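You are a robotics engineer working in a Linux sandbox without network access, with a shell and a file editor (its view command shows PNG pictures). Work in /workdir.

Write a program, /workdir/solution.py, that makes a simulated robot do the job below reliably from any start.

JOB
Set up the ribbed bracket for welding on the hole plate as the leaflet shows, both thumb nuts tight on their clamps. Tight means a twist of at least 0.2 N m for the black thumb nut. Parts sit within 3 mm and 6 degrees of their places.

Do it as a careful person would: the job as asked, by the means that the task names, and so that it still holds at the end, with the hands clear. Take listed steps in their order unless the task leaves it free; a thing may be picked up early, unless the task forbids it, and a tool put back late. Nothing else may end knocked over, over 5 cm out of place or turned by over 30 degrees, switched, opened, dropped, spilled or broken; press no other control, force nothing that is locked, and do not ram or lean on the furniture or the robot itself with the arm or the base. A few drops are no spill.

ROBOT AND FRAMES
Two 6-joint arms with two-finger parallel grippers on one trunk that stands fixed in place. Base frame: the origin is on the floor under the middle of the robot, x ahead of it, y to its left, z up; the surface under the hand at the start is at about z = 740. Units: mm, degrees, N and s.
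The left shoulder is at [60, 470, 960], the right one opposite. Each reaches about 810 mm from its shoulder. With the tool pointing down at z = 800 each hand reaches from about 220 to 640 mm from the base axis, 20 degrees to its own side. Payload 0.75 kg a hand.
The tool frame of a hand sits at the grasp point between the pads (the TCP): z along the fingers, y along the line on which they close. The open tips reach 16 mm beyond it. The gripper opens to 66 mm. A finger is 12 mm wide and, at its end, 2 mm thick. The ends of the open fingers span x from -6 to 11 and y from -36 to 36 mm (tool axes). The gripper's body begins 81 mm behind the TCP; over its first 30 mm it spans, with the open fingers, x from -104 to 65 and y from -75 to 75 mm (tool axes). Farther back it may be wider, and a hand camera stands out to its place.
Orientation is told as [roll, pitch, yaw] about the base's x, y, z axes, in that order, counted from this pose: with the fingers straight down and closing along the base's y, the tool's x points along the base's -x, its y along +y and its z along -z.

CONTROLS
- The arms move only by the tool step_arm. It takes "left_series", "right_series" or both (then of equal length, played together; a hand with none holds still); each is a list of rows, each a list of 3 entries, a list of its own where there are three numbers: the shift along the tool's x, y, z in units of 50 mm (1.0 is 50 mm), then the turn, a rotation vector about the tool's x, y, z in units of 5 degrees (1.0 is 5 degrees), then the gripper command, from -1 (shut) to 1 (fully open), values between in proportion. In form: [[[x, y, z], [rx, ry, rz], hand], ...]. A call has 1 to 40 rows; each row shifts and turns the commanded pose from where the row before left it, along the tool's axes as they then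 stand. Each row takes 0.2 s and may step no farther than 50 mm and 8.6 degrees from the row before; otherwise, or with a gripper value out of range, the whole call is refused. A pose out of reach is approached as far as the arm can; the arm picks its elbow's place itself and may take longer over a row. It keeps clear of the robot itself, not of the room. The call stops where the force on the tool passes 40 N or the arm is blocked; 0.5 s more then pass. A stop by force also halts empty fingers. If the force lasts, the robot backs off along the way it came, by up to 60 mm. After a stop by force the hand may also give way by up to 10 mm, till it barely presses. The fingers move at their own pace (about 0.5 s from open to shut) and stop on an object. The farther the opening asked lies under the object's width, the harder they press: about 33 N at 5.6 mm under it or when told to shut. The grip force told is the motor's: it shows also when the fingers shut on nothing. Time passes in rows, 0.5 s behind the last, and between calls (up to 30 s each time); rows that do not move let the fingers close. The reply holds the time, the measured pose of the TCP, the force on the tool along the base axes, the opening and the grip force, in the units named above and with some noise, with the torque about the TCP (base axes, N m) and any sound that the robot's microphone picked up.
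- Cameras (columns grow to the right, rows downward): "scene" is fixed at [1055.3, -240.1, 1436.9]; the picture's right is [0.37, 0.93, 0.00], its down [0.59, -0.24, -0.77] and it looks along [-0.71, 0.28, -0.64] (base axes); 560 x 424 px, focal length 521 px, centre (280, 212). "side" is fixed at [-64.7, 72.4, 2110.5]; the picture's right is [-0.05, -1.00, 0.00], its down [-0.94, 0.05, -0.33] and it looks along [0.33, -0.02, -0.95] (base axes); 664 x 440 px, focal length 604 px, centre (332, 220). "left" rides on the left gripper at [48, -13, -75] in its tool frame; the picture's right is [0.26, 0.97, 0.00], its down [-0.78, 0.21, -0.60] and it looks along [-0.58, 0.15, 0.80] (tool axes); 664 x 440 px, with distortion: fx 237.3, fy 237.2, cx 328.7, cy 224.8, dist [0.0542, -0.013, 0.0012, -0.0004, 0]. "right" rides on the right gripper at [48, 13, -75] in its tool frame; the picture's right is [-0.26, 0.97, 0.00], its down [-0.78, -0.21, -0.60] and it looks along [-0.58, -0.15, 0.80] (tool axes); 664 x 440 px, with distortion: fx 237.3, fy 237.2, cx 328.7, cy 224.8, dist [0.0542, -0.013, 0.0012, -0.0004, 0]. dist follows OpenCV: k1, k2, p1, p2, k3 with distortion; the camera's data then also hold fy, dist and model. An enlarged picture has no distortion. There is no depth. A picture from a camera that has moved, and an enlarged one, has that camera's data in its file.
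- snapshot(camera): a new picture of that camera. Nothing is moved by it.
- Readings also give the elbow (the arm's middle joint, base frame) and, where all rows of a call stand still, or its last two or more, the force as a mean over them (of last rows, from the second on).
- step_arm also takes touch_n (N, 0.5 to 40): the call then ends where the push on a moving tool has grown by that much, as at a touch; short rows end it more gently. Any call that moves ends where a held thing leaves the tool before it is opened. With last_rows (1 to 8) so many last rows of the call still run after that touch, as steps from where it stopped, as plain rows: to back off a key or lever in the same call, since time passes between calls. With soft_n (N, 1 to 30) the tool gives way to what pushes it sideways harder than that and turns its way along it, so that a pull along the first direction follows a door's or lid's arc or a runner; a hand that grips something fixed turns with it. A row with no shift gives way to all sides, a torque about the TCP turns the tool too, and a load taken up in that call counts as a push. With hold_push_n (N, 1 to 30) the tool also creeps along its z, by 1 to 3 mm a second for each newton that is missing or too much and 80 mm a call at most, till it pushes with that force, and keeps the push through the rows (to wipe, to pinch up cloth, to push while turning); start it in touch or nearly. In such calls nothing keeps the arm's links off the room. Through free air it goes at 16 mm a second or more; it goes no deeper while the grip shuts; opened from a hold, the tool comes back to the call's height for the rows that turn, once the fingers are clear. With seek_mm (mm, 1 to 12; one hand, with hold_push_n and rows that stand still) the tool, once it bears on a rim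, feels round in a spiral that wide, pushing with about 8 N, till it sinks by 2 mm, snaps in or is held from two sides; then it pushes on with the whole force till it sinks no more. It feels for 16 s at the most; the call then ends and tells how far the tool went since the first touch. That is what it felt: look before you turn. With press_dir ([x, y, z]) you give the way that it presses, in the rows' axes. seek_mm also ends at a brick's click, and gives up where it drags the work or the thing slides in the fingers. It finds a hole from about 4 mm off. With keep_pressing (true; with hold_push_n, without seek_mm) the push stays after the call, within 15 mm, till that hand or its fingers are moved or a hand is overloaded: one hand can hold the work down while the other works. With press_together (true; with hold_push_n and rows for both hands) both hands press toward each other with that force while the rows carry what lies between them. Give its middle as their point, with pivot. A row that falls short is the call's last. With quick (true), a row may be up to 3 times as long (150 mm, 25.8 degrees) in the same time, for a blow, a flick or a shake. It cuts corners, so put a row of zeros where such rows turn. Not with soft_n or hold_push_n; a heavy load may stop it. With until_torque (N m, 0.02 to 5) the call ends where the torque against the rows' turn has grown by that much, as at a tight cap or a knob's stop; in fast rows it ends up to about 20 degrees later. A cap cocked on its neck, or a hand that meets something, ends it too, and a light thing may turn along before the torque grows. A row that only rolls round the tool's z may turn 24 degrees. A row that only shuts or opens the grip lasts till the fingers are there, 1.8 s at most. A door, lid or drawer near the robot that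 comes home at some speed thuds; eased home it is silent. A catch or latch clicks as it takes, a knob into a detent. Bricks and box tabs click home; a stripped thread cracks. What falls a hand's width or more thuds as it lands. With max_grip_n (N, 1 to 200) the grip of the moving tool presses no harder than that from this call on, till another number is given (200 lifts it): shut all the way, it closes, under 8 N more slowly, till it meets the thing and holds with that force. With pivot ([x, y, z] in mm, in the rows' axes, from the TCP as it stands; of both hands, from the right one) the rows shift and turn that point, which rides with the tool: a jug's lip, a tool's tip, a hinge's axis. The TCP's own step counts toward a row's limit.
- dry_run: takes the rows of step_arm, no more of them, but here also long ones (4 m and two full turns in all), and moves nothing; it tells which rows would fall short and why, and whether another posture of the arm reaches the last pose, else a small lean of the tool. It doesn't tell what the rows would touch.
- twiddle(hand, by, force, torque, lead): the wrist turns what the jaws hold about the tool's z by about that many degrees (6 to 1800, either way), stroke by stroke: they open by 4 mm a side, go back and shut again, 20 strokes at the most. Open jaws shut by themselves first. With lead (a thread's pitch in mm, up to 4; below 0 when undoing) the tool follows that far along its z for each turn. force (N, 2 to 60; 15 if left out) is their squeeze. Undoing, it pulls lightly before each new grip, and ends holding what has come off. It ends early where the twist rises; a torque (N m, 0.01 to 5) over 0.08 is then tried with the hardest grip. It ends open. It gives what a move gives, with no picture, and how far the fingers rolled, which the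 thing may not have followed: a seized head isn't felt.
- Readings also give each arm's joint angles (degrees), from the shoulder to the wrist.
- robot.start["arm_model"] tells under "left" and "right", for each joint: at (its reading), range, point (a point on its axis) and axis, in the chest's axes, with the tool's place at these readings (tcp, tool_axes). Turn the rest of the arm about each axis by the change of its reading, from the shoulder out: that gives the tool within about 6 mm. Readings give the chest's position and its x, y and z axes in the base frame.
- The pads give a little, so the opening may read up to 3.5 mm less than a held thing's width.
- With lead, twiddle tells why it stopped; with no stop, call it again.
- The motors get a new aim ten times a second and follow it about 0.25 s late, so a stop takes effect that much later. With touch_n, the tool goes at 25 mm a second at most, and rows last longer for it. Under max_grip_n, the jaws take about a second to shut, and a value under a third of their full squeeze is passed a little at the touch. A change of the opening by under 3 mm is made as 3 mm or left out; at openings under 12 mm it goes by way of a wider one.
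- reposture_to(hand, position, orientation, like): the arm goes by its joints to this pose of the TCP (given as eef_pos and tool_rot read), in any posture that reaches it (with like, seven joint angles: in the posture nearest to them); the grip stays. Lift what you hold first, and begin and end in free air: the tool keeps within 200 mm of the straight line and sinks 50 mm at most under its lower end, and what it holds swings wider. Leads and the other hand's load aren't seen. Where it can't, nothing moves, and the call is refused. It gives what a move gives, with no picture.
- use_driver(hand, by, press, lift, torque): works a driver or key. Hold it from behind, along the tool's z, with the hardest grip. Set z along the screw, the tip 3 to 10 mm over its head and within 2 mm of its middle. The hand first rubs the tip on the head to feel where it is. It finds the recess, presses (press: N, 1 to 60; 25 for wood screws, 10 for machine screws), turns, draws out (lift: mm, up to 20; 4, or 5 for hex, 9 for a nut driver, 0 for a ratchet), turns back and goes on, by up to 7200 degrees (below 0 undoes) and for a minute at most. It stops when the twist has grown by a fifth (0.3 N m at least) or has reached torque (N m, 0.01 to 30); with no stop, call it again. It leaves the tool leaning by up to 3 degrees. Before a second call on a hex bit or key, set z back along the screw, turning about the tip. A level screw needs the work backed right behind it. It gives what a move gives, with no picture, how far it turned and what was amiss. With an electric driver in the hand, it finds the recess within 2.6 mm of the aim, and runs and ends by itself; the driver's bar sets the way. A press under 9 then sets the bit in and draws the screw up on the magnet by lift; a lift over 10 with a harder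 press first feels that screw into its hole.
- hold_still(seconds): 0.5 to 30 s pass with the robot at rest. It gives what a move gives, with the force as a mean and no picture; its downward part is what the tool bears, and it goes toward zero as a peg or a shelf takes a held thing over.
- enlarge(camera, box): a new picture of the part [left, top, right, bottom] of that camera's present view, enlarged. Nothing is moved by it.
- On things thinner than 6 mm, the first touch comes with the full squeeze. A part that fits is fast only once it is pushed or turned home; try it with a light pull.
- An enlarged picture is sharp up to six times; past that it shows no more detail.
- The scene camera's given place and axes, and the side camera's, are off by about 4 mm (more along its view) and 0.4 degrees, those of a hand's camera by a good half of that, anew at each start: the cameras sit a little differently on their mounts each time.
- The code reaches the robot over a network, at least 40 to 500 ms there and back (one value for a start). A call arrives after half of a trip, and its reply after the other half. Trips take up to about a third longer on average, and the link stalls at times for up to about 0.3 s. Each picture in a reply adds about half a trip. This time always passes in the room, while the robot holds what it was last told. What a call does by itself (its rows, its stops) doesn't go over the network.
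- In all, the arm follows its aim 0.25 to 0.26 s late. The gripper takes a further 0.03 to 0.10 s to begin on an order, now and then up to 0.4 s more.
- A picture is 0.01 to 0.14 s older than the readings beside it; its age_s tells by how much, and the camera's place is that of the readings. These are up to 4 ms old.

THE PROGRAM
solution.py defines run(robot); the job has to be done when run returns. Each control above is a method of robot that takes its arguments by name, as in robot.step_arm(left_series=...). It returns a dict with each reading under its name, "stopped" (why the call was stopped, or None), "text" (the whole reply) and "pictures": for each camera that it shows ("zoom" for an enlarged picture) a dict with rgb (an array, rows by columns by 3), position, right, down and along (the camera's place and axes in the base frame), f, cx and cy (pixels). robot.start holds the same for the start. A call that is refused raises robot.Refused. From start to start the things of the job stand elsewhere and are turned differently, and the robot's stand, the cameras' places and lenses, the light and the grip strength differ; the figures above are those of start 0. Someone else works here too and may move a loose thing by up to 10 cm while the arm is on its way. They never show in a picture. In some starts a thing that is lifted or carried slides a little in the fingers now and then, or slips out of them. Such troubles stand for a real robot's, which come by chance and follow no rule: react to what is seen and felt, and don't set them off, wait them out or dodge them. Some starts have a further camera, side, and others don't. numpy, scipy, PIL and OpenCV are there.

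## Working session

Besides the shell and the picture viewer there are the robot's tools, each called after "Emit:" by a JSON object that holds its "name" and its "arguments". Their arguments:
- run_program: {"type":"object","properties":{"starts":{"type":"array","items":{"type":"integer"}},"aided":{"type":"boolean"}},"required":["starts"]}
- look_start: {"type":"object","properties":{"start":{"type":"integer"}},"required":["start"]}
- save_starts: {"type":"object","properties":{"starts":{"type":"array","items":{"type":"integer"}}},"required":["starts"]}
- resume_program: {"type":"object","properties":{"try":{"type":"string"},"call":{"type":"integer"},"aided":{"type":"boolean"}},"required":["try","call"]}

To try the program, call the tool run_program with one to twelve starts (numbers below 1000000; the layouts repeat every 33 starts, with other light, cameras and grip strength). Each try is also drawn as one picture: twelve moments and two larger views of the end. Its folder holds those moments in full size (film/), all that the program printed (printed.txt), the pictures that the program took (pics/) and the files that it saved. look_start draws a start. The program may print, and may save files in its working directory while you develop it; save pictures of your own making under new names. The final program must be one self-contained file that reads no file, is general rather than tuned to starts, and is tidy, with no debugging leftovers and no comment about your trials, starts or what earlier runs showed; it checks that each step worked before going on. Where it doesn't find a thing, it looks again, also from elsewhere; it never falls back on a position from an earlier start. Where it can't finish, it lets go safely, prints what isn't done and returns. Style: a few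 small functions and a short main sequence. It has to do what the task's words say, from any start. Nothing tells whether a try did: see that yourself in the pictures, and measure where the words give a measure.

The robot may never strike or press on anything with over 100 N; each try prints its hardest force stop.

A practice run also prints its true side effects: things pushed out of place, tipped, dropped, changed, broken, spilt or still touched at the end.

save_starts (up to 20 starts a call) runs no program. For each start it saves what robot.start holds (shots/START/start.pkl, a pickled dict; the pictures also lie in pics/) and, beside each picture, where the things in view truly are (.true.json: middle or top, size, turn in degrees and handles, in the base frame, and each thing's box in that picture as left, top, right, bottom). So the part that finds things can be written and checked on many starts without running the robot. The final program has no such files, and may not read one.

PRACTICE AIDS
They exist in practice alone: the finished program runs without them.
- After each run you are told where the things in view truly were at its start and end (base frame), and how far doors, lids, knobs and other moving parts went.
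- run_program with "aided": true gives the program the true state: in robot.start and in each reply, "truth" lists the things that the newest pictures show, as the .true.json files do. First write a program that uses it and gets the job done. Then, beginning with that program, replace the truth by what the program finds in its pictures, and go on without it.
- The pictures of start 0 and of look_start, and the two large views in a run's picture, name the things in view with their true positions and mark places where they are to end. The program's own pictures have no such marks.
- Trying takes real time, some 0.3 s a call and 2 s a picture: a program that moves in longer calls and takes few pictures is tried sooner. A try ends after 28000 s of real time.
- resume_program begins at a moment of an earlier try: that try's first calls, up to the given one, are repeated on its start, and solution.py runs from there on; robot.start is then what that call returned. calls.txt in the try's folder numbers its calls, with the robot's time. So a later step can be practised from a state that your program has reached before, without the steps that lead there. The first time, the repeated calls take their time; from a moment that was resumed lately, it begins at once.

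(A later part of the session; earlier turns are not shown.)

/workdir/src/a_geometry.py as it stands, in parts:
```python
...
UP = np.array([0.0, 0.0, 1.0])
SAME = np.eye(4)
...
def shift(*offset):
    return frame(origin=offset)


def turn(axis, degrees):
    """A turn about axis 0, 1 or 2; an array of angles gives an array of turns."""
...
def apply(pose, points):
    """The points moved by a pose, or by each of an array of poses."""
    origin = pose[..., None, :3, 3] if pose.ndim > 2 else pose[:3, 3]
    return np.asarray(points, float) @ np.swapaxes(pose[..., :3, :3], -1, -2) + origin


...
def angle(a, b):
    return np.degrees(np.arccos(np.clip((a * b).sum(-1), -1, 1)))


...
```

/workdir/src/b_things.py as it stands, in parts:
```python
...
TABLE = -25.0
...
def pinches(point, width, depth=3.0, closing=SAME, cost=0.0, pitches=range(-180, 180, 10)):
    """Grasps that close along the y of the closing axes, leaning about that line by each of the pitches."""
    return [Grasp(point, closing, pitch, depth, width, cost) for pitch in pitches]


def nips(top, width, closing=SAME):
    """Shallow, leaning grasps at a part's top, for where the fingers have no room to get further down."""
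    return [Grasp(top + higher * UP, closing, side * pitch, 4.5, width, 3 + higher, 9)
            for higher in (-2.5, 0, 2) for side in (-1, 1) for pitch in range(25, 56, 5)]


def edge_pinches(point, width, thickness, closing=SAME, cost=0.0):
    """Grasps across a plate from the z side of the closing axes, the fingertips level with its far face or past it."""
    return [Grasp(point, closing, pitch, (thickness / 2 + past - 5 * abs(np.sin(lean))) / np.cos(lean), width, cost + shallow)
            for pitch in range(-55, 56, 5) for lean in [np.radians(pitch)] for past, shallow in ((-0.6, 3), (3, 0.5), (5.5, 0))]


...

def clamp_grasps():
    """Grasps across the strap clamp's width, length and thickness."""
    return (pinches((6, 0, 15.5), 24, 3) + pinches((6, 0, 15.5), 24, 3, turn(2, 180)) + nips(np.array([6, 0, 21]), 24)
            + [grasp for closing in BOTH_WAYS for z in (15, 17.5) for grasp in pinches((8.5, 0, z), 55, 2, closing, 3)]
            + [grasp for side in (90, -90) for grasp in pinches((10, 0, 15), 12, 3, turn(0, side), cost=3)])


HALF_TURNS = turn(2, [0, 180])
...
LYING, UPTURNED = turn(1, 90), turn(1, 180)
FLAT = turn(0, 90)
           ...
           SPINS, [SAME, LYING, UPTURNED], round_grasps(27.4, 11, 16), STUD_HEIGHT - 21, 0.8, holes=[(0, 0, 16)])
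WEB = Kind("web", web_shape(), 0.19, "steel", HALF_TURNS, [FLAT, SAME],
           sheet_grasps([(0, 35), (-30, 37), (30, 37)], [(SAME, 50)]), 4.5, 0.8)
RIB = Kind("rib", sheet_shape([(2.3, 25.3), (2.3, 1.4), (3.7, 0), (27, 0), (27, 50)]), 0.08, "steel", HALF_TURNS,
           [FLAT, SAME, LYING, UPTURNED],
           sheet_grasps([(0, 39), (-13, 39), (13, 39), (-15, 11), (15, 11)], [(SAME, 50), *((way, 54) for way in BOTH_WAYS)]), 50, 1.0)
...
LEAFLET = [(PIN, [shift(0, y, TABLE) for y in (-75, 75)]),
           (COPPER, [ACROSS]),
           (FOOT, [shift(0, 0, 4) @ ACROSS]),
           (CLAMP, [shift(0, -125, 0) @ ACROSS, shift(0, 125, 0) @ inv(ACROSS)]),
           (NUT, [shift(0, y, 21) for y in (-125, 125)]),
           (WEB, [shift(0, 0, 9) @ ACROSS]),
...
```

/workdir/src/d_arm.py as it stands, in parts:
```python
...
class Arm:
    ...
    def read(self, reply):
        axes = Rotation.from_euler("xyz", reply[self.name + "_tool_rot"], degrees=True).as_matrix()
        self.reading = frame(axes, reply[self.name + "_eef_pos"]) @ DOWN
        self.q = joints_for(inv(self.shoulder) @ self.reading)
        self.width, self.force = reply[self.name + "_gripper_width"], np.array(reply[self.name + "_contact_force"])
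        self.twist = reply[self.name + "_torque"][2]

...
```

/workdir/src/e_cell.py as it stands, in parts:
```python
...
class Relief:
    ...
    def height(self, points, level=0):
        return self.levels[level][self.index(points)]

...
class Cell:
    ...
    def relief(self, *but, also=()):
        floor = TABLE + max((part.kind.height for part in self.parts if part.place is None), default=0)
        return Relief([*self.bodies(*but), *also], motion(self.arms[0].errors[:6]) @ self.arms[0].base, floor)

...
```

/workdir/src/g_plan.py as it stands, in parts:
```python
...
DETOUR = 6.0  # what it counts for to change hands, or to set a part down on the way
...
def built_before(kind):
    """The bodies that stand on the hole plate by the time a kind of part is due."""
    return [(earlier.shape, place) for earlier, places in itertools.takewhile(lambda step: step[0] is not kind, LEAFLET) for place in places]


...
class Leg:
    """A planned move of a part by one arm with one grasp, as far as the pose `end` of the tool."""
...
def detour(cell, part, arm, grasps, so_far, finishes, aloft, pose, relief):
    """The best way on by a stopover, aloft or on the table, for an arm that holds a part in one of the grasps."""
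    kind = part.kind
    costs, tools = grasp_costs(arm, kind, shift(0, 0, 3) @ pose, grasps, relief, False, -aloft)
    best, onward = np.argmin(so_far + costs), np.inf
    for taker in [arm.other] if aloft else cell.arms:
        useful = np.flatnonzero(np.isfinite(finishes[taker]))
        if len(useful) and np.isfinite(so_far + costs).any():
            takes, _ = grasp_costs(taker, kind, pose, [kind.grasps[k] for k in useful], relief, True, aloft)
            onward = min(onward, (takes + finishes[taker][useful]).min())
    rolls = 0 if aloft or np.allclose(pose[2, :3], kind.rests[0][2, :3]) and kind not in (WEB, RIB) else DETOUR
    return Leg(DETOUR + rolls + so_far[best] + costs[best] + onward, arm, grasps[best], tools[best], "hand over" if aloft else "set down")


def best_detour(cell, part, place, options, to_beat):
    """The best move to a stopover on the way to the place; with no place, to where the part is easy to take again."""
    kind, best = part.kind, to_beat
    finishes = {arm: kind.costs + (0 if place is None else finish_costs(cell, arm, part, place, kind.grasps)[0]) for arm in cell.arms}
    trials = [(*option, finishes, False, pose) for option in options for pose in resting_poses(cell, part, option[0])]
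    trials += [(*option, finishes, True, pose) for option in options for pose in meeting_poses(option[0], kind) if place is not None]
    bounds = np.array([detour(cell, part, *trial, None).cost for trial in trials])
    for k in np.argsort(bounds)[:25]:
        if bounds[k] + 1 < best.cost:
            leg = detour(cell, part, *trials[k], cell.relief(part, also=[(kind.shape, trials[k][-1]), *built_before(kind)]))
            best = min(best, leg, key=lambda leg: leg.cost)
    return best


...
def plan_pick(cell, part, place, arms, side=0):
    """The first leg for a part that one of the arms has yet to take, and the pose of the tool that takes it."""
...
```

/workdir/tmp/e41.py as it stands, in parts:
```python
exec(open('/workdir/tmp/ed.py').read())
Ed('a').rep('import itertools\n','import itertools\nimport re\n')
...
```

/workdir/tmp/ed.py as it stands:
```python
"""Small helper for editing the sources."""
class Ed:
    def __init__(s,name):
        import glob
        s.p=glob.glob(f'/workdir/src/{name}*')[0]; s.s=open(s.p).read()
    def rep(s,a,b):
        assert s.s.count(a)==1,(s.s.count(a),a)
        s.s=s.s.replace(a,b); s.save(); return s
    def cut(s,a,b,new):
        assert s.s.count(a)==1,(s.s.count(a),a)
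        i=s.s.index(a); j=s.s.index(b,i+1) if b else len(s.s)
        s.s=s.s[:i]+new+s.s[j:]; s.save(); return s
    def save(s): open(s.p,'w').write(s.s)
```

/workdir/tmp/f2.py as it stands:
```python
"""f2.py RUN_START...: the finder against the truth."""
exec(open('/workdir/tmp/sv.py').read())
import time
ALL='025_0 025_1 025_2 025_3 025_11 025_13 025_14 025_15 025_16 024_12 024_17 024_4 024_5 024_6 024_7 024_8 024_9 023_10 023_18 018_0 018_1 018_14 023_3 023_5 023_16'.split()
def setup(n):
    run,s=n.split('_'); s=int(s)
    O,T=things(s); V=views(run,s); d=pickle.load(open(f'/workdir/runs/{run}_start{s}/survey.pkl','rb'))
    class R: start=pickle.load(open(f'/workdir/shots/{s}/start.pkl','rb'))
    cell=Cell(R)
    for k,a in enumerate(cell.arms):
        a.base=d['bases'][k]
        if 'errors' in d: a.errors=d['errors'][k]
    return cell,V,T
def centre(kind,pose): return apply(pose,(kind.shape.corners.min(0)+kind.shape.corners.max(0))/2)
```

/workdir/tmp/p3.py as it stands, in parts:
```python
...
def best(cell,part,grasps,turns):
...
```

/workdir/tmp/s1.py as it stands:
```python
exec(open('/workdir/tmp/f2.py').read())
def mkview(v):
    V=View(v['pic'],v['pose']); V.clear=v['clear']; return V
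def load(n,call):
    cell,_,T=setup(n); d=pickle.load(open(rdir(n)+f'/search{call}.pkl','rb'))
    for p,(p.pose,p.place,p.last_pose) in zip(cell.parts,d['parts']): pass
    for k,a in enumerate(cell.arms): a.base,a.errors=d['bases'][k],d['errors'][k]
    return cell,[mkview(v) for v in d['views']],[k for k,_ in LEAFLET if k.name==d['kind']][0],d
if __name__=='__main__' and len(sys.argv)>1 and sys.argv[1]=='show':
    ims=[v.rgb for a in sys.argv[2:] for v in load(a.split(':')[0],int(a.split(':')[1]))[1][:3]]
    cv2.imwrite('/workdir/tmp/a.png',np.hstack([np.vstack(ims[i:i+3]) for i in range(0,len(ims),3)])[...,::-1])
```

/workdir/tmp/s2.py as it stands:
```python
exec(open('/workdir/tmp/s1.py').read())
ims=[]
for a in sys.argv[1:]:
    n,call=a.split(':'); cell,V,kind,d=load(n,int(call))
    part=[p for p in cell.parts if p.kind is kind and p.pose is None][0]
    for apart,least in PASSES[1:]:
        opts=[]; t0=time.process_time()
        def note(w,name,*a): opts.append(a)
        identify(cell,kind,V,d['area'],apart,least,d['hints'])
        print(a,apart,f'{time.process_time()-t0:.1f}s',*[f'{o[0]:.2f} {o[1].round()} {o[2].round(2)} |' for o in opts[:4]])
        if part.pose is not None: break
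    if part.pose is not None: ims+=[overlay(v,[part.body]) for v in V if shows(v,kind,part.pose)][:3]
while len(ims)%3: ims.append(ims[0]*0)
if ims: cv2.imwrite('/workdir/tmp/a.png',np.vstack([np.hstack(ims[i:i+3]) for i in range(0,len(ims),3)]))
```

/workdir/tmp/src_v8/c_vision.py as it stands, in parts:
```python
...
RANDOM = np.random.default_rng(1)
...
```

```bash
cd /workdir && export OMP_NUM_THREADS=1 && cat > tmp/e42.py <<'E'
exec(open('/workdir/tmp/ed.py').read())
Ed('g').rep('''    rolls = 0 if aloft or np.allclose(pose[2, :3], kind.rests[0][2, :3]) and kind not in (WEB, RIB) else DETOUR
    return Leg(DETOUR + rolls + so_far[best] + costs[best] + onward, arm,''','''    upset = DETOUR * angle(pose[2, :3], UP) / 90
    return Leg(DETOUR + upset + so_far[best] + costs[best] + onward, arm,''')
Ed('b').rep('''    return (pinches((6, 0, 15.5), 24, 3) + pinches((6, 0, 15.5), 24, 3, turn(2, 180)) + nips(np.array([6, 0, 21]), 24)
''','''    return (pinches((6, 0, 15.5), 24, 3) + pinches((6, 0, 15.5), 24, 3, turn(2, 180)) + nips(np.array([6, 0, 21]), 24)
            + [grasp for closing in HALF_TURNS for grasp in pinches((6, 0, 12), 24, 3, closing, 1, range(120, 241, 10))]
''').rep('''def clamp_grasps():''','''def clamp_grasps():''')
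E
python3 tmp/e42.py; cat > tmp/g3.py <<'E'
"""g3.py KINDWORD REST N: ideal execution of the plans from random spots."""
exec(open('/workdir/tmp/s1.py').read())
import time
cell,V,_,d=load('031_40',255)
word,rests,N=sys.argv[1],[int(c) for c in sys.argv[2]],int(sys.argv[3])
kind,places=[(k,p) for k,p in LEAFLET if word in k.name][0]
done=True
for k,pl in LEAFLET:
    if k is kind: done=False
    for p,x in zip([p for p in cell.parts if p.kind is k],pl):
        if done: p.pose=p.place=x
        else: p.place=None
part=[p for p in cell.parts if p.kind is kind][0]
rng=np.random.default_rng(0)
for r in rests:
  for i in range(N):
    part.pose=None; relief=cell.relief()
    while True:
        pose=shift(rng.uniform(-170,150),rng.uniform(-200,200),TABLE)@turn(2,rng.uniform(0,360))@kind.rests[r]
        if (relief.height(apply(pose,kind.shape.corners),-1)<=TABLE).all(): break
    part.pose=pose; place=places[rng.integers(len(places))]; out=[]; t=time.time()
    for step in range(5):
        leg,tool=plan_pick(cell,part,place,cell.arms)
        if not leg.arm: out.append('NONE'); break
        out.append(f"{leg.arm.name[0]} {leg.cost:.1f} {leg.then} w{leg.grasp.width} {angle(tool[:3,2],-UP):.0f}/{angle(leg.end[:3,2],-UP):.0f} {(leg.end@inv(leg.grasp.pose))[2,:3].round().astype(int)}")
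        if leg.then=='fit': break
        part.pose=shift(0,0,-3)@leg.end@inv(leg.grasp.pose)
    print(r,pose[:2,3].round(),f'{time.time()-t:.0f}s',' | '.join(out),flush=True)
E
python3 tmp/g3.py clamp 1234 5; python3 tmp/g3.py rib 0123 6
```

```text
1 [123. 140.] 2s l 18.5 set down w12 10/10 [0 1 0] | r 16.1 set down w55 50/41 [0 0 1] | r 0.1 fit w24 1/10 [0 0 1]
1 [95.  7.] 7s l 19.2 set down w12 20/20 [0 1 0] | l 18.0 set down w55 0/0 [0 1 0] | l 18.0 set down w55 0/0 [0 1 0] | l 18.0 set down w55 0/0 [0 1 0] | l 18.0 set down w55 0/0 [0 1 0]
1 [ -48. -183.] 1s r 13.6 set down w55 50/41 [0 0 1] | r 0.1 fit w24 1/10 [0 0 1]
1 [164. 192.] 1s l 27.7 set down w12 40/50 [1 0 0] | l 5.1 fit w24 50/40 [0 0 1]
1 [-119.   76.] 1s l 23.2 set down w12 40/50 [1 0 0] | l 4.1 fit w24 45/45 [0 0 1]
2 [109. -95.] 1s r 26.8 set down w12 40/50 [1 0 0] | l 4.1 fit w24 45/45 [0 0 1]
2 [120. -11.] 14s l 22.4 set down w55 40/40 [ 0 -1  0] | l 18.0 set down w12 0/0 [ 0 -1  0] | l 18.0 set down w12 0/0 [ 0 -1  0] | l 18.0 set down w12 0/0 [ 0 -1  0] | l 18.0 set down w12 0/0 [ 0 -1  0]
2 [ 126. -199.] 6s r 19.3 set down w55 20/20 [ 0 -1  0] | r 18.0 set down w12 0/0 [ 0 -1  0] | r 18.0 set down w12 0/0 [ 0 -1  0] | r 18.0 set down w12 0/0 [ 0 -1  0] | r 18.0 set down w12 0/0 [ 0 -1  0]
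2 [152. 170.] 2s l 18.7 set down w55 10/10 [ 0 -1  0] | l 19.0 set down w55 50/41 [0 0 1] | l 0.1 fit w24 1/10 [0 0 1]
2 [122. 142.] 2s l 18.2 set down w12 10/10 [ 0 -1  0] | l 19.7 set down w55 50/41 [0 0 1] | l 0.1 fit w24 1/10 [0 0 1]
3 [ 130. -178.] 7s r 22.8 set down w55 20/20 [ 0  0 -1] | l 18.8 set down w24 0/0 [ 0  0 -1] | l 18.8 set down w24 0/0 [ 0  0 -1] | l 18.8 set down w24 0/0 [ 0  0 -1] | l 18.8 set down w24 0/0 [ 0  0 -1]
3 [ 118. -106.] 2s r 21.9 set down w24 20/20 [ 0  0 -1] | r 20.5 set down w24 50/40 [1 0 0] | l 4.0 fit w24 40/50 [0 0 1]
3 [131. -54.] 2s l 28.9 set down w55 40/40 [ 0  0 -1] | l 22.1 set down w24 40/50 [1 0 0] | l 4.4 fit w24 45/45 [0 0 1]
3 [140. 116.] 3s l 21.4 set down w24 20/20 [ 0  0 -1] | l 18.8 set down w24 0/0 [ 0  0 -1] | r 21.3 set down w24 40/50 [1 0 0] | l 4.5 fit w24 50/40 [0 0 1]
3 [130.  95.] 2s l 18.5 set down w24 40/50 [1 0 0] | r 12.5 set down w24 50/51 [0 0 1] | l 0.1 fit w24 1/10 [0 0 1]
4 [-105.  -49.] 0s l 4.9 fit w24 45/45 [0 0 1]
4 [158.  29.] 0s l 6.8 fit w24 45/45 [0 0 1]
4 [137.  48.] 1s l 19.7 set down w24 30/30 [1 0 0] | l 5.1 fit w24 50/40 [0 0 1]
4 [-105.   82.] 0s l 4.3 fit w24 50/40 [0 0 1]
4 [ -48. -188.] 1s r 17.2 set down w24 0/0 [1 0 0] | l 5.1 fit w24 50/40 [0 0 1]
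0 [129. 152.] 2s l 32.2 set down w50 15/15 [0 1 0] | r 11.6 fit w54 40/50 [0 0 1]
0 [-97. -13.] 1s l 18.7 set down w54 40/50 [0 0 1] | l 0.8 fit w4 15/15 [0 0 1]
0 [-111. -200.] 1s r 27.6 set down w50 40/50 [1 0 0] | l 4.0 fit w4 40/50 [0 0 1]
0 [134.   1.] 2s l 34.4 set down w50 30/30 [0 1 0] | r 11.6 fit w54 40/50 [0 0 1]
0 [142. 155.] 1s l 16.2 fit w54 35/55 [0 0 1]
0 [ 154. -157.] 1s r 30.6 set down w50 45/45 [-1  0  0] | l 5.3 fit w4 30/60 [0 0 1]
1 [93. -8.] 0s l 2.8 fit w4 25/25 [0 0 1]
1 [125. -94.] 1s r 9.5 set down w4 35/35 [0 0 1] | l 0.8 fit w4 15/15 [0 0 1]
1 [  99. -173.] 0s r 9.8 fit w54 35/35 [0 0 1]
1 [139.  25.] 0s l 3.8 fit w4 30/30 [0 0 1]
1 [-93. 155.] 0s l 1.1 fit w4 15/15 [0 0 1]
1 [137. -52.] 0s r 4.6 fit w4 40/40 [0 0 1]
2 [-189.  -66.] 0s l 4.0 fit w4 45/45 [0 0 1]
2 [152.  87.] 0s l 4.0 fit w4 40/50 [0 0 1]
2 [110. 119.] 1s l 17.0 set down w4 10/10 [-1  0  0] | l 4.1 fit w4 35/55 [0 0 1]
2 [-138.  -28.] 0s r 4.8 fit w4 30/60 [0 0 1]
2 [119.  28.] 1s l 18.4 set down w4 25/25 [-1  0  0] | l 4.1 fit w4 35/55 [0 0 1]
2 [154.  13.] 0s l 4.0 fit w4 45/45 [0 0 1]
3 [-113.  -45.] 1s l 19.8 set down w4 45/45 [1 0 0] | l 4.0 fit w4 45/45 [0 0 1]
3 [-142.  -42.] 1s r 20.0 set down w4 40/50 [1 0 0] | l 4.0 fit w4 40/50 [0 0 1]
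3 [ 123. -149.] 1s r 20.6 set down w4 35/55 [1 0 0] | r 4.0 fit w4 45/45 [0 0 1]
3 [  83. -163.] 1s r 21.6 set down w4 35/55 [1 0 0] | r 4.0 fit w4 45/45 [0 0 1]
3 [ 146. -127.] 1s r 22.0 set down w4 40/50 [1 0 0] | r 4.0 fit w4 45/45 [0 0 1]
3 [ 97. -47.] 1s l 21.1 set down w4 35/55 [-1  0  0] | l 4.0 fit w4 45/45 [0 0 1]
```

```bash
cd /workdir && export OMP_NUM_THREADS=1 && cat > tmp/e43.py <<'E'
exec(open('/workdir/tmp/ed.py').read())
Ed('g').rep('''    bounds = np.array([detour(cell, part, *trial, None).cost for trial in trials])
    for k in np.argsort(bounds)[:25]:
        if bounds[k] + 1 < best.cost:
            leg = detour(cell, part, *trials[k], cell.relief(part, also=[(kind.shape, trials[k][-1]), *built_before(kind)]))
''','''    variety = 2 * (part.failures > 0) * RANDOM.random(len(trials))
    bounds = variety + [detour(cell, part, *trial, None).cost for trial in trials]
    for rank, k in enumerate(np.argsort(bounds)):
        if bounds[k] + 1 < best.cost and (rank < 25 or not best.arm):
            leg = detour(cell, part, *trials[k], cell.relief(part, also=[(kind.shape, trials[k][-1]), *built_before(kind)]))
            leg.cost += variety[k]
''')
E
python3 tmp/e43.py; sed -i 's/^rng=np.random.default_rng(0)/rng=np.random.default_rng(0); part.failures=1/; s/range(5):/range(7):/' tmp/g3.py; (python3 tmp/g3.py clamp 123 5 > tmp/o1.txt; python3 tmp/g3.py web 01 5 >> tmp/o1.txt) & python3 tmp/g3.py nut 12 5;  python3 tmp/g3.py boss 12 5; python3 tmp/g3.py pin 1 5; wait; cat tmp/o1.txt; tail -12 tmp/hs_a.txt; tail -12 tmp/hs_b.txt
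```

```text
1 [120. 126.] 2s l 17.9 set down w27.4 18/10 [-1  0  0] | r 5.1 fit w27.4 45/45 [0 0 1]
1 [109.   8.] 0s l 4.6 fit w27.4 47/45 [0 0 1]
1 [ -41. -195.] 1s r 16.4 set down w27.4 0/0 [-1  0  0] | r 4.8 fit w27.4 45/45 [0 0 1]
1 [153. 200.] 0s l 5.4 fit w27.4 47/45 [0 0 1]
1 [137. -53.] 0s r 6.8 fit w27.4 40/50 [0 0 1]
2 [ 115. -109.] 1s r 23.2 set down w27.4 35/55 [-1  0  0] | r 5.7 fit w27.4 42/50 [0 0 1]
2 [134. -16.] 2s l 22.7 set down w27.4 45/47 [1 0 0] | r 4.3 fit w27.4 50/40 [0 0 1]
2 [144. 183.] 2s l 22.8 set down w27.4 45/47 [1 0 0] | r 4.4 fit w27.4 50/40 [0 0 1]
2 [141. 156.] 2s l 24.5 set down w27.4 35/56 [-1  0  0] | r 4.6 fit w27.4 45/45 [0 0 1]
2 [ 128. -184.] 1s r 21.4 set down w27.4 45/47 [1 0 0] | r 4.6 fit w27.4 50/40 [0 0 1]
1 [124. 126.] 2s l 17.9 set down w22 15/21 [1 0 0] | l 4.2 fit w22 40/50 [0 0 1]
1 [108.  11.] 1s l 21.6 set down w22 29/25 [1 0 0] | l 4.3 fit w22 35/55 [0 0 1]
1 [ -39. -193.] 1s r 16.7 set down w22 0/0 [-1  0  0] | r 4.1 fit w22 40/50 [0 0 1]
1 [151. 197.] 0s l 7.4 fit w22 33/60 [0 0 1]
1 [134. -54.] 0s r 9.4 fit w22 33/60 [0 0 1]
2 [ 115. -109.] 1s r 22.5 set down w22 50/42 [1 0 0] | r 4.0 fit w22 45/45 [0 0 1]
2 [-93. 151.] 2s l 22.8 set down w22 45/45 [1 0 0] | l 4.1 fit w22 35/55 [0 0 1]
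2 [-122.  -20.] 2s l 21.7 set down w22 40/52 [-1  0  0] | r 4.0 fit w22 50/40 [0 0 1]
2 [ -96. -179.] 2s r 21.8 set down w22 50/40 [1 0 0] | l 4.2 fit w22 40/50 [0 0 1]
2 [127. -24.] 4s l 25.6 set down w22 20/20 [ 0  0 -1] | l 22.4 set down w22 45/45 [1 0 0] | l 4.0 fit w22 35/55 [0 0 1]
1 [103. 126.] 1s l 12.8 set down w16 30/60 [0 0 1] | r 0.9 fit w16 10/10 [0 0 1]
1 [114.  -8.] 1s l 20.0 set down w16 20/20 [-1  0  0] | l 5.0 fit w16 30/60 [0 0 1]
1 [ -53. -207.] 1s r 17.6 set down w16 0/0 [1 0 0] | r 5.6 fit w16 40/50 [0 0 1]
1 [159. 216.] 0s l 8.1 fit w16 30/60 [0 0 1]
1 [-101.   93.] 1s l 13.3 set down w16 30/60 [0 0 1] | r 1.0 fit w16 10/10 [0 0 1]
1 [123. 140.] 3s l 18.9 set down w12 10/10 [0 1 0] | r 17.1 set down w55 40/51 [0 0 1] | r 1.1 fit w24 1/10 [0 0 1]
1 [95.  7.] 4s l 20.0 set down w12 20/20 [0 1 0] | l 25.5 set down w12 40/50 [1 0 0] | l 5.5 fit w24 50/40 [0 0 1]
1 [ -48. -183.] 1s r 14.1 set down w55 50/41 [0 0 1] | r 0.7 fit w24 1/10 [0 0 1]
1 [164. 192.] 1s l 28.9 set down w12 40/50 [1 0 0] | l 5.2 fit w24 50/40 [0 0 1]
1 [-119.   76.] 2s l 24.8 set down w12 40/50 [1 0 0] | l 4.5 fit w24 45/45 [0 0 1]
2 [109. -95.] 1s r 28.6 set down w12 40/50 [1 0 0] | l 4.9 fit w24 50/40 [0 0 1]
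2 [120. -11.] 6s l 23.0 set down w55 40/40 [ 0 -1  0] | l 18.4 set down w55 0/0 [ 0 -1  0] | r 27.5 set down w12 40/50 [1 0 0] | l 4.6 fit w24 45/45 [0 0 1]
2 [ 126. -199.] 3s r 19.7 set down w55 20/20 [ 0 -1  0] | r 14.1 set down w55 50/41 [0 0 1] | r 0.4 fit w24 1/10 [0 0 1]
2 [152. 170.] 3s l 19.4 set down w55 20/20 [ 0 -1  0] | l 27.5 set down w12 40/50 [1 0 0] | l 4.5 fit w24 50/40 [0 0 1]
2 [122. 142.] 7s l 18.9 set down w12 10/10 [ 0 -1  0] | l 18.3 set down w12 0/0 [ 0 -1  0] | r 25.2 set down w12 40/50 [1 0 0] | l 5.9 fit w24 50/40 [0 0 1]
3 [ 130. -178.] 2s r 23.4 set down w55 20/20 [ 0  0 -1] | r 22.5 set down w24 50/40 [1 0 0] | l 4.6 fit w24 50/40 [0 0 1]
3 [ 118. -106.] 2s r 22.5 set down w24 20/20 [ 0  0 -1] | r 22.3 set down w24 40/50 [1 0 0] | l 3.7 fit w24 40/50 [0 0 1]
3 [131. -54.] 2s l 29.5 set down w55 40/40 [ 0  0 -1] | l 23.6 set down w24 40/50 [1 0 0] | l 4.4 fit w24 45/45 [0 0 1]
3 [140. 116.] 2s l 21.8 set down w24 20/20 [ 0  0 -1] | r 23.9 set down w24 40/50 [1 0 0] | l 5.6 fit w24 50/40 [0 0 1]
3 [130.  95.] 2s l 20.9 set down w24 40/50 [1 0 0] | r 14.0 set down w24 50/51 [0 0 1] | l 0.6 fit w24 11/0 [0 0 1]
0 [164.  59.] 0s NONE
0 [158. -15.] 12s l 36.7 set down w50 40/40 [0 1 0] | r 28.9 set down w50 5/5 [ 0 -1  0] | l 28.6 set down w50 0/0 [ 0 -1  0] | r 28.9 set down w50 5/5 [ 0 -1  0] | r 28.8 set down w50 5/5 [ 0 -1  0] | r 28.8 set down w50 5/5 [0 1 0] | r 28.7 set down w50 5/5 [ 0 -1  0]
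0 [-178.  -32.] 11s r 28.8 set down w50 0/0 [0 1 0] | r 28.8 set down w50 0/0 [0 1 0] | r 28.7 set down w50 5/5 [ 0 -1  0] | r 28.8 set down w50 5/5 [ 0 -1  0] | r 29.0 set down w50 10/10 [0 1 0] | r 28.9 set down w50 10/10 [0 1 0] | r 28.8 set down w50 5/5 [0 1 0]
0 [-162.  -70.] 12s l 28.7 set down w50 10/10 [ 0 -1  0] | l 28.7 set down w50 5/5 [ 0 -1  0] | r 28.8 set down w50 5/5 [ 0 -1  0] | r 28.9 set down w50 10/10 [ 0 -1  0] | r 28.9 set down w50 5/5 [ 0 -1  0] | r 28.8 set down w50 0/0 [ 0 -1  0] | r 28.6 set down w50 5/5 [0 1 0]
0 [126. -63.] 12s r 35.6 set down w50 40/40 [0 1 0] | r 28.7 set down w50 0/0 [0 1 0] | r 29.0 set down w50 5/5 [0 1 0] | r 28.9 set down w50 5/5 [0 1 0] | r 28.7 set down w50 0/0 [0 1 0] | r 28.9 set down w50 5/5 [ 0 -1  0] | l 28.6 set down w50 0/0 [ 0 -1  0]
1 [137. 170.] 0s l 1.3 fit w4 15/15 [0 0 1]
1 [143.  36.] 0s l 1.8 fit w4 30/30 [0 0 1]
1 [-146. -172.] 0s l 1.4 fit w4 25/25 [0 0 1]
1 [-140.   32.] 0s l 0.6 fit w4 5/5 [0 0 1]
1 [148. 113.] 0s l 1.0 fit w4 20/20 [0 0 1]
031_50 74 21
031_50 92 locating pin 3
031_50 267 thumb nut 3
031_50 303 thumb nut 3
031_50 374 rib 3
031_50 384 rib 3
031_50 394 rib 3
031_50 404 rib 3
031_50 414 rib 3
SKIPPED a rib could not be fitted: the fingers missed the rib
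031_50 454 rib 3
031_50 done 471 32
031_51 515 rib 3
031_51 564 rib 24
031_51 578 rib 3
031_51 637 rib 3
031_51 701 rib 3
031_51 786 weld boss 3
031_51 794 weld boss 3
031_51 802 weld boss 3
031_51 810 weld boss 3
031_51 818 weld boss 3
SKIPPED a weld boss could not be fitted: a weld boss is not to be found
031_51 done 821 37
```

```bash
cd /workdir && export OMP_NUM_THREADS=1 && cat > tmp/e44.py <<'E'
exec(open('/workdir/tmp/ed.py').read())
Ed('b').rep('HALF_TURNS, [FLAT, SAME],','HALF_TURNS, [FLAT, SAME, LYING],').rep('''np.cos(lean), width, cost + shallow)''','''np.cos(lean), width, cost + shallow, 16)''')
E
python3 tmp/e44.py; python3 tmp/g3.py web 02 5 > tmp/o1.txt & python3 tmp/s2.py 031_40:533 031_50:374 031_52:638 031_52:653 2>&1 | cut -c1-330; wait; cat tmp/o1.txt
```

```text
031_40:533 True 0.5s 0.18 [ -1. -47.  34.] [ 0.01 -0.    1.  ] | 0.13 [ 17. -22. 106.] [-0.01  0.04  1.  ] | 0.00 [ 58. 224.   5.] [0. 0. 1.] |
031_40:533 False 11.8s 0.30 [-26.   2.  30.] [ 0.04  0.02 -1.  ] | 0.28 [-26.   1.  29.] [ 0.04  0.01 -1.  ] | 0.26 [-26. -56.  31.] [ 0.03 -0.1  -0.99] | 0.25 [-27. -54.  31.] [ 0.02 -0.1  -0.99] |
031_50:374 True 3.2s 0.48 [135.  45.   5.] [-0.06  0.01  1.  ] | 0.47 [136.  45.   2.] [-1.    0.02 -0.  ] | 0.47 [137.  45.   5.] [-0.09  0.01  1.  ] | 0.34 [137.  45.   1.] [ 0.14 -0.01 -0.99] |
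031_52:638 True 1.7s 0.34 [ 56. 219.   5.] [0.   0.01 1.  ] | 0.28 [-124.   25.    8.] [-0.04 -0.01  1.  ] | 0.28 [-128.   25.    9.] [ 0.12 -0.01  0.99] | 0.27 [ 60. 266.   2.] [-0. -0.  1.] |
031_52:638 False 18.7s 0.35 [ 56. 219.   5.] [0.   0.01 1.  ] | 0.30 [-122.   25.    8.] [-0.03 -0.01  1.  ] | 0.30 [-121.   25.    8.] [ 0.01 -0.01  1.  ] | 0.30 [-2. 10. 60.] [ 0.03  1.   -0.01] |
031_52:653 True 1.7s 0.35 [ 57. 224.  -0.] [-0.   -0.01  1.  ] | 0.31 [-126.   25.   10.] [-0.01 -0.02  1.  ] | 0.30 [-120.   27.    5.] [-0.05 -0.01  1.  ] | 0.29 [ 57. 265.   3.] [-0.  0.  1.] |
031_52:653 False 19.3s 0.33 [ 56. 219.   5.] [0.   0.01 1.  ] | 0.32 [-120.   27.    5.] [-0.04 -0.    1.  ] | 0.30 [-123.   25.   10.] [ 0.   -0.01  1.  ] | 0.30 [-124.   25.   10.] [-0.01 -0.02  1.  ] |
0 [164.  59.] 0s NONE
0 [158. -15.] 1s l 32.1 set down w50 40/50 [1 0 0] | l 3.5 fit w4 40/50 [0 0 1]
0 [-178.  -32.] 1s l 28.7 set down w50 40/50 [-1  0  0] | l 4.4 fit w4 45/45 [0 0 1]
0 [-162.  -70.] 1s r 29.0 set down w50 40/50 [-1  0  0] | r 3.8 fit w4 45/45 [0 0 1]
0 [126. -63.] 1s r 32.8 set down w50 40/50 [-1  0  0] | r 4.5 fit w4 50/40 [0 0 1]
2 [124. 146.] 0s l 5.4 fit w4 35/55 [0 0 1]
2 [137. 195.] 1s l 16.6 set down w4 0/0 [1 0 0] | l 3.6 fit w4 45/45 [0 0 1]
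2 [  90. -120.] 1s l 25.6 set down w50 35/35 [1 0 0] | l 3.7 fit w4 45/45 [0 0 1]
2 [ -27. -162.] 1s r 15.9 set down w4 0/0 [1 0 0] | r 3.5 fit w4 35/55 [0 0 1]
2 [   9. -173.] 0s r 3.6 fit w4 40/50 [0 0 1]
```

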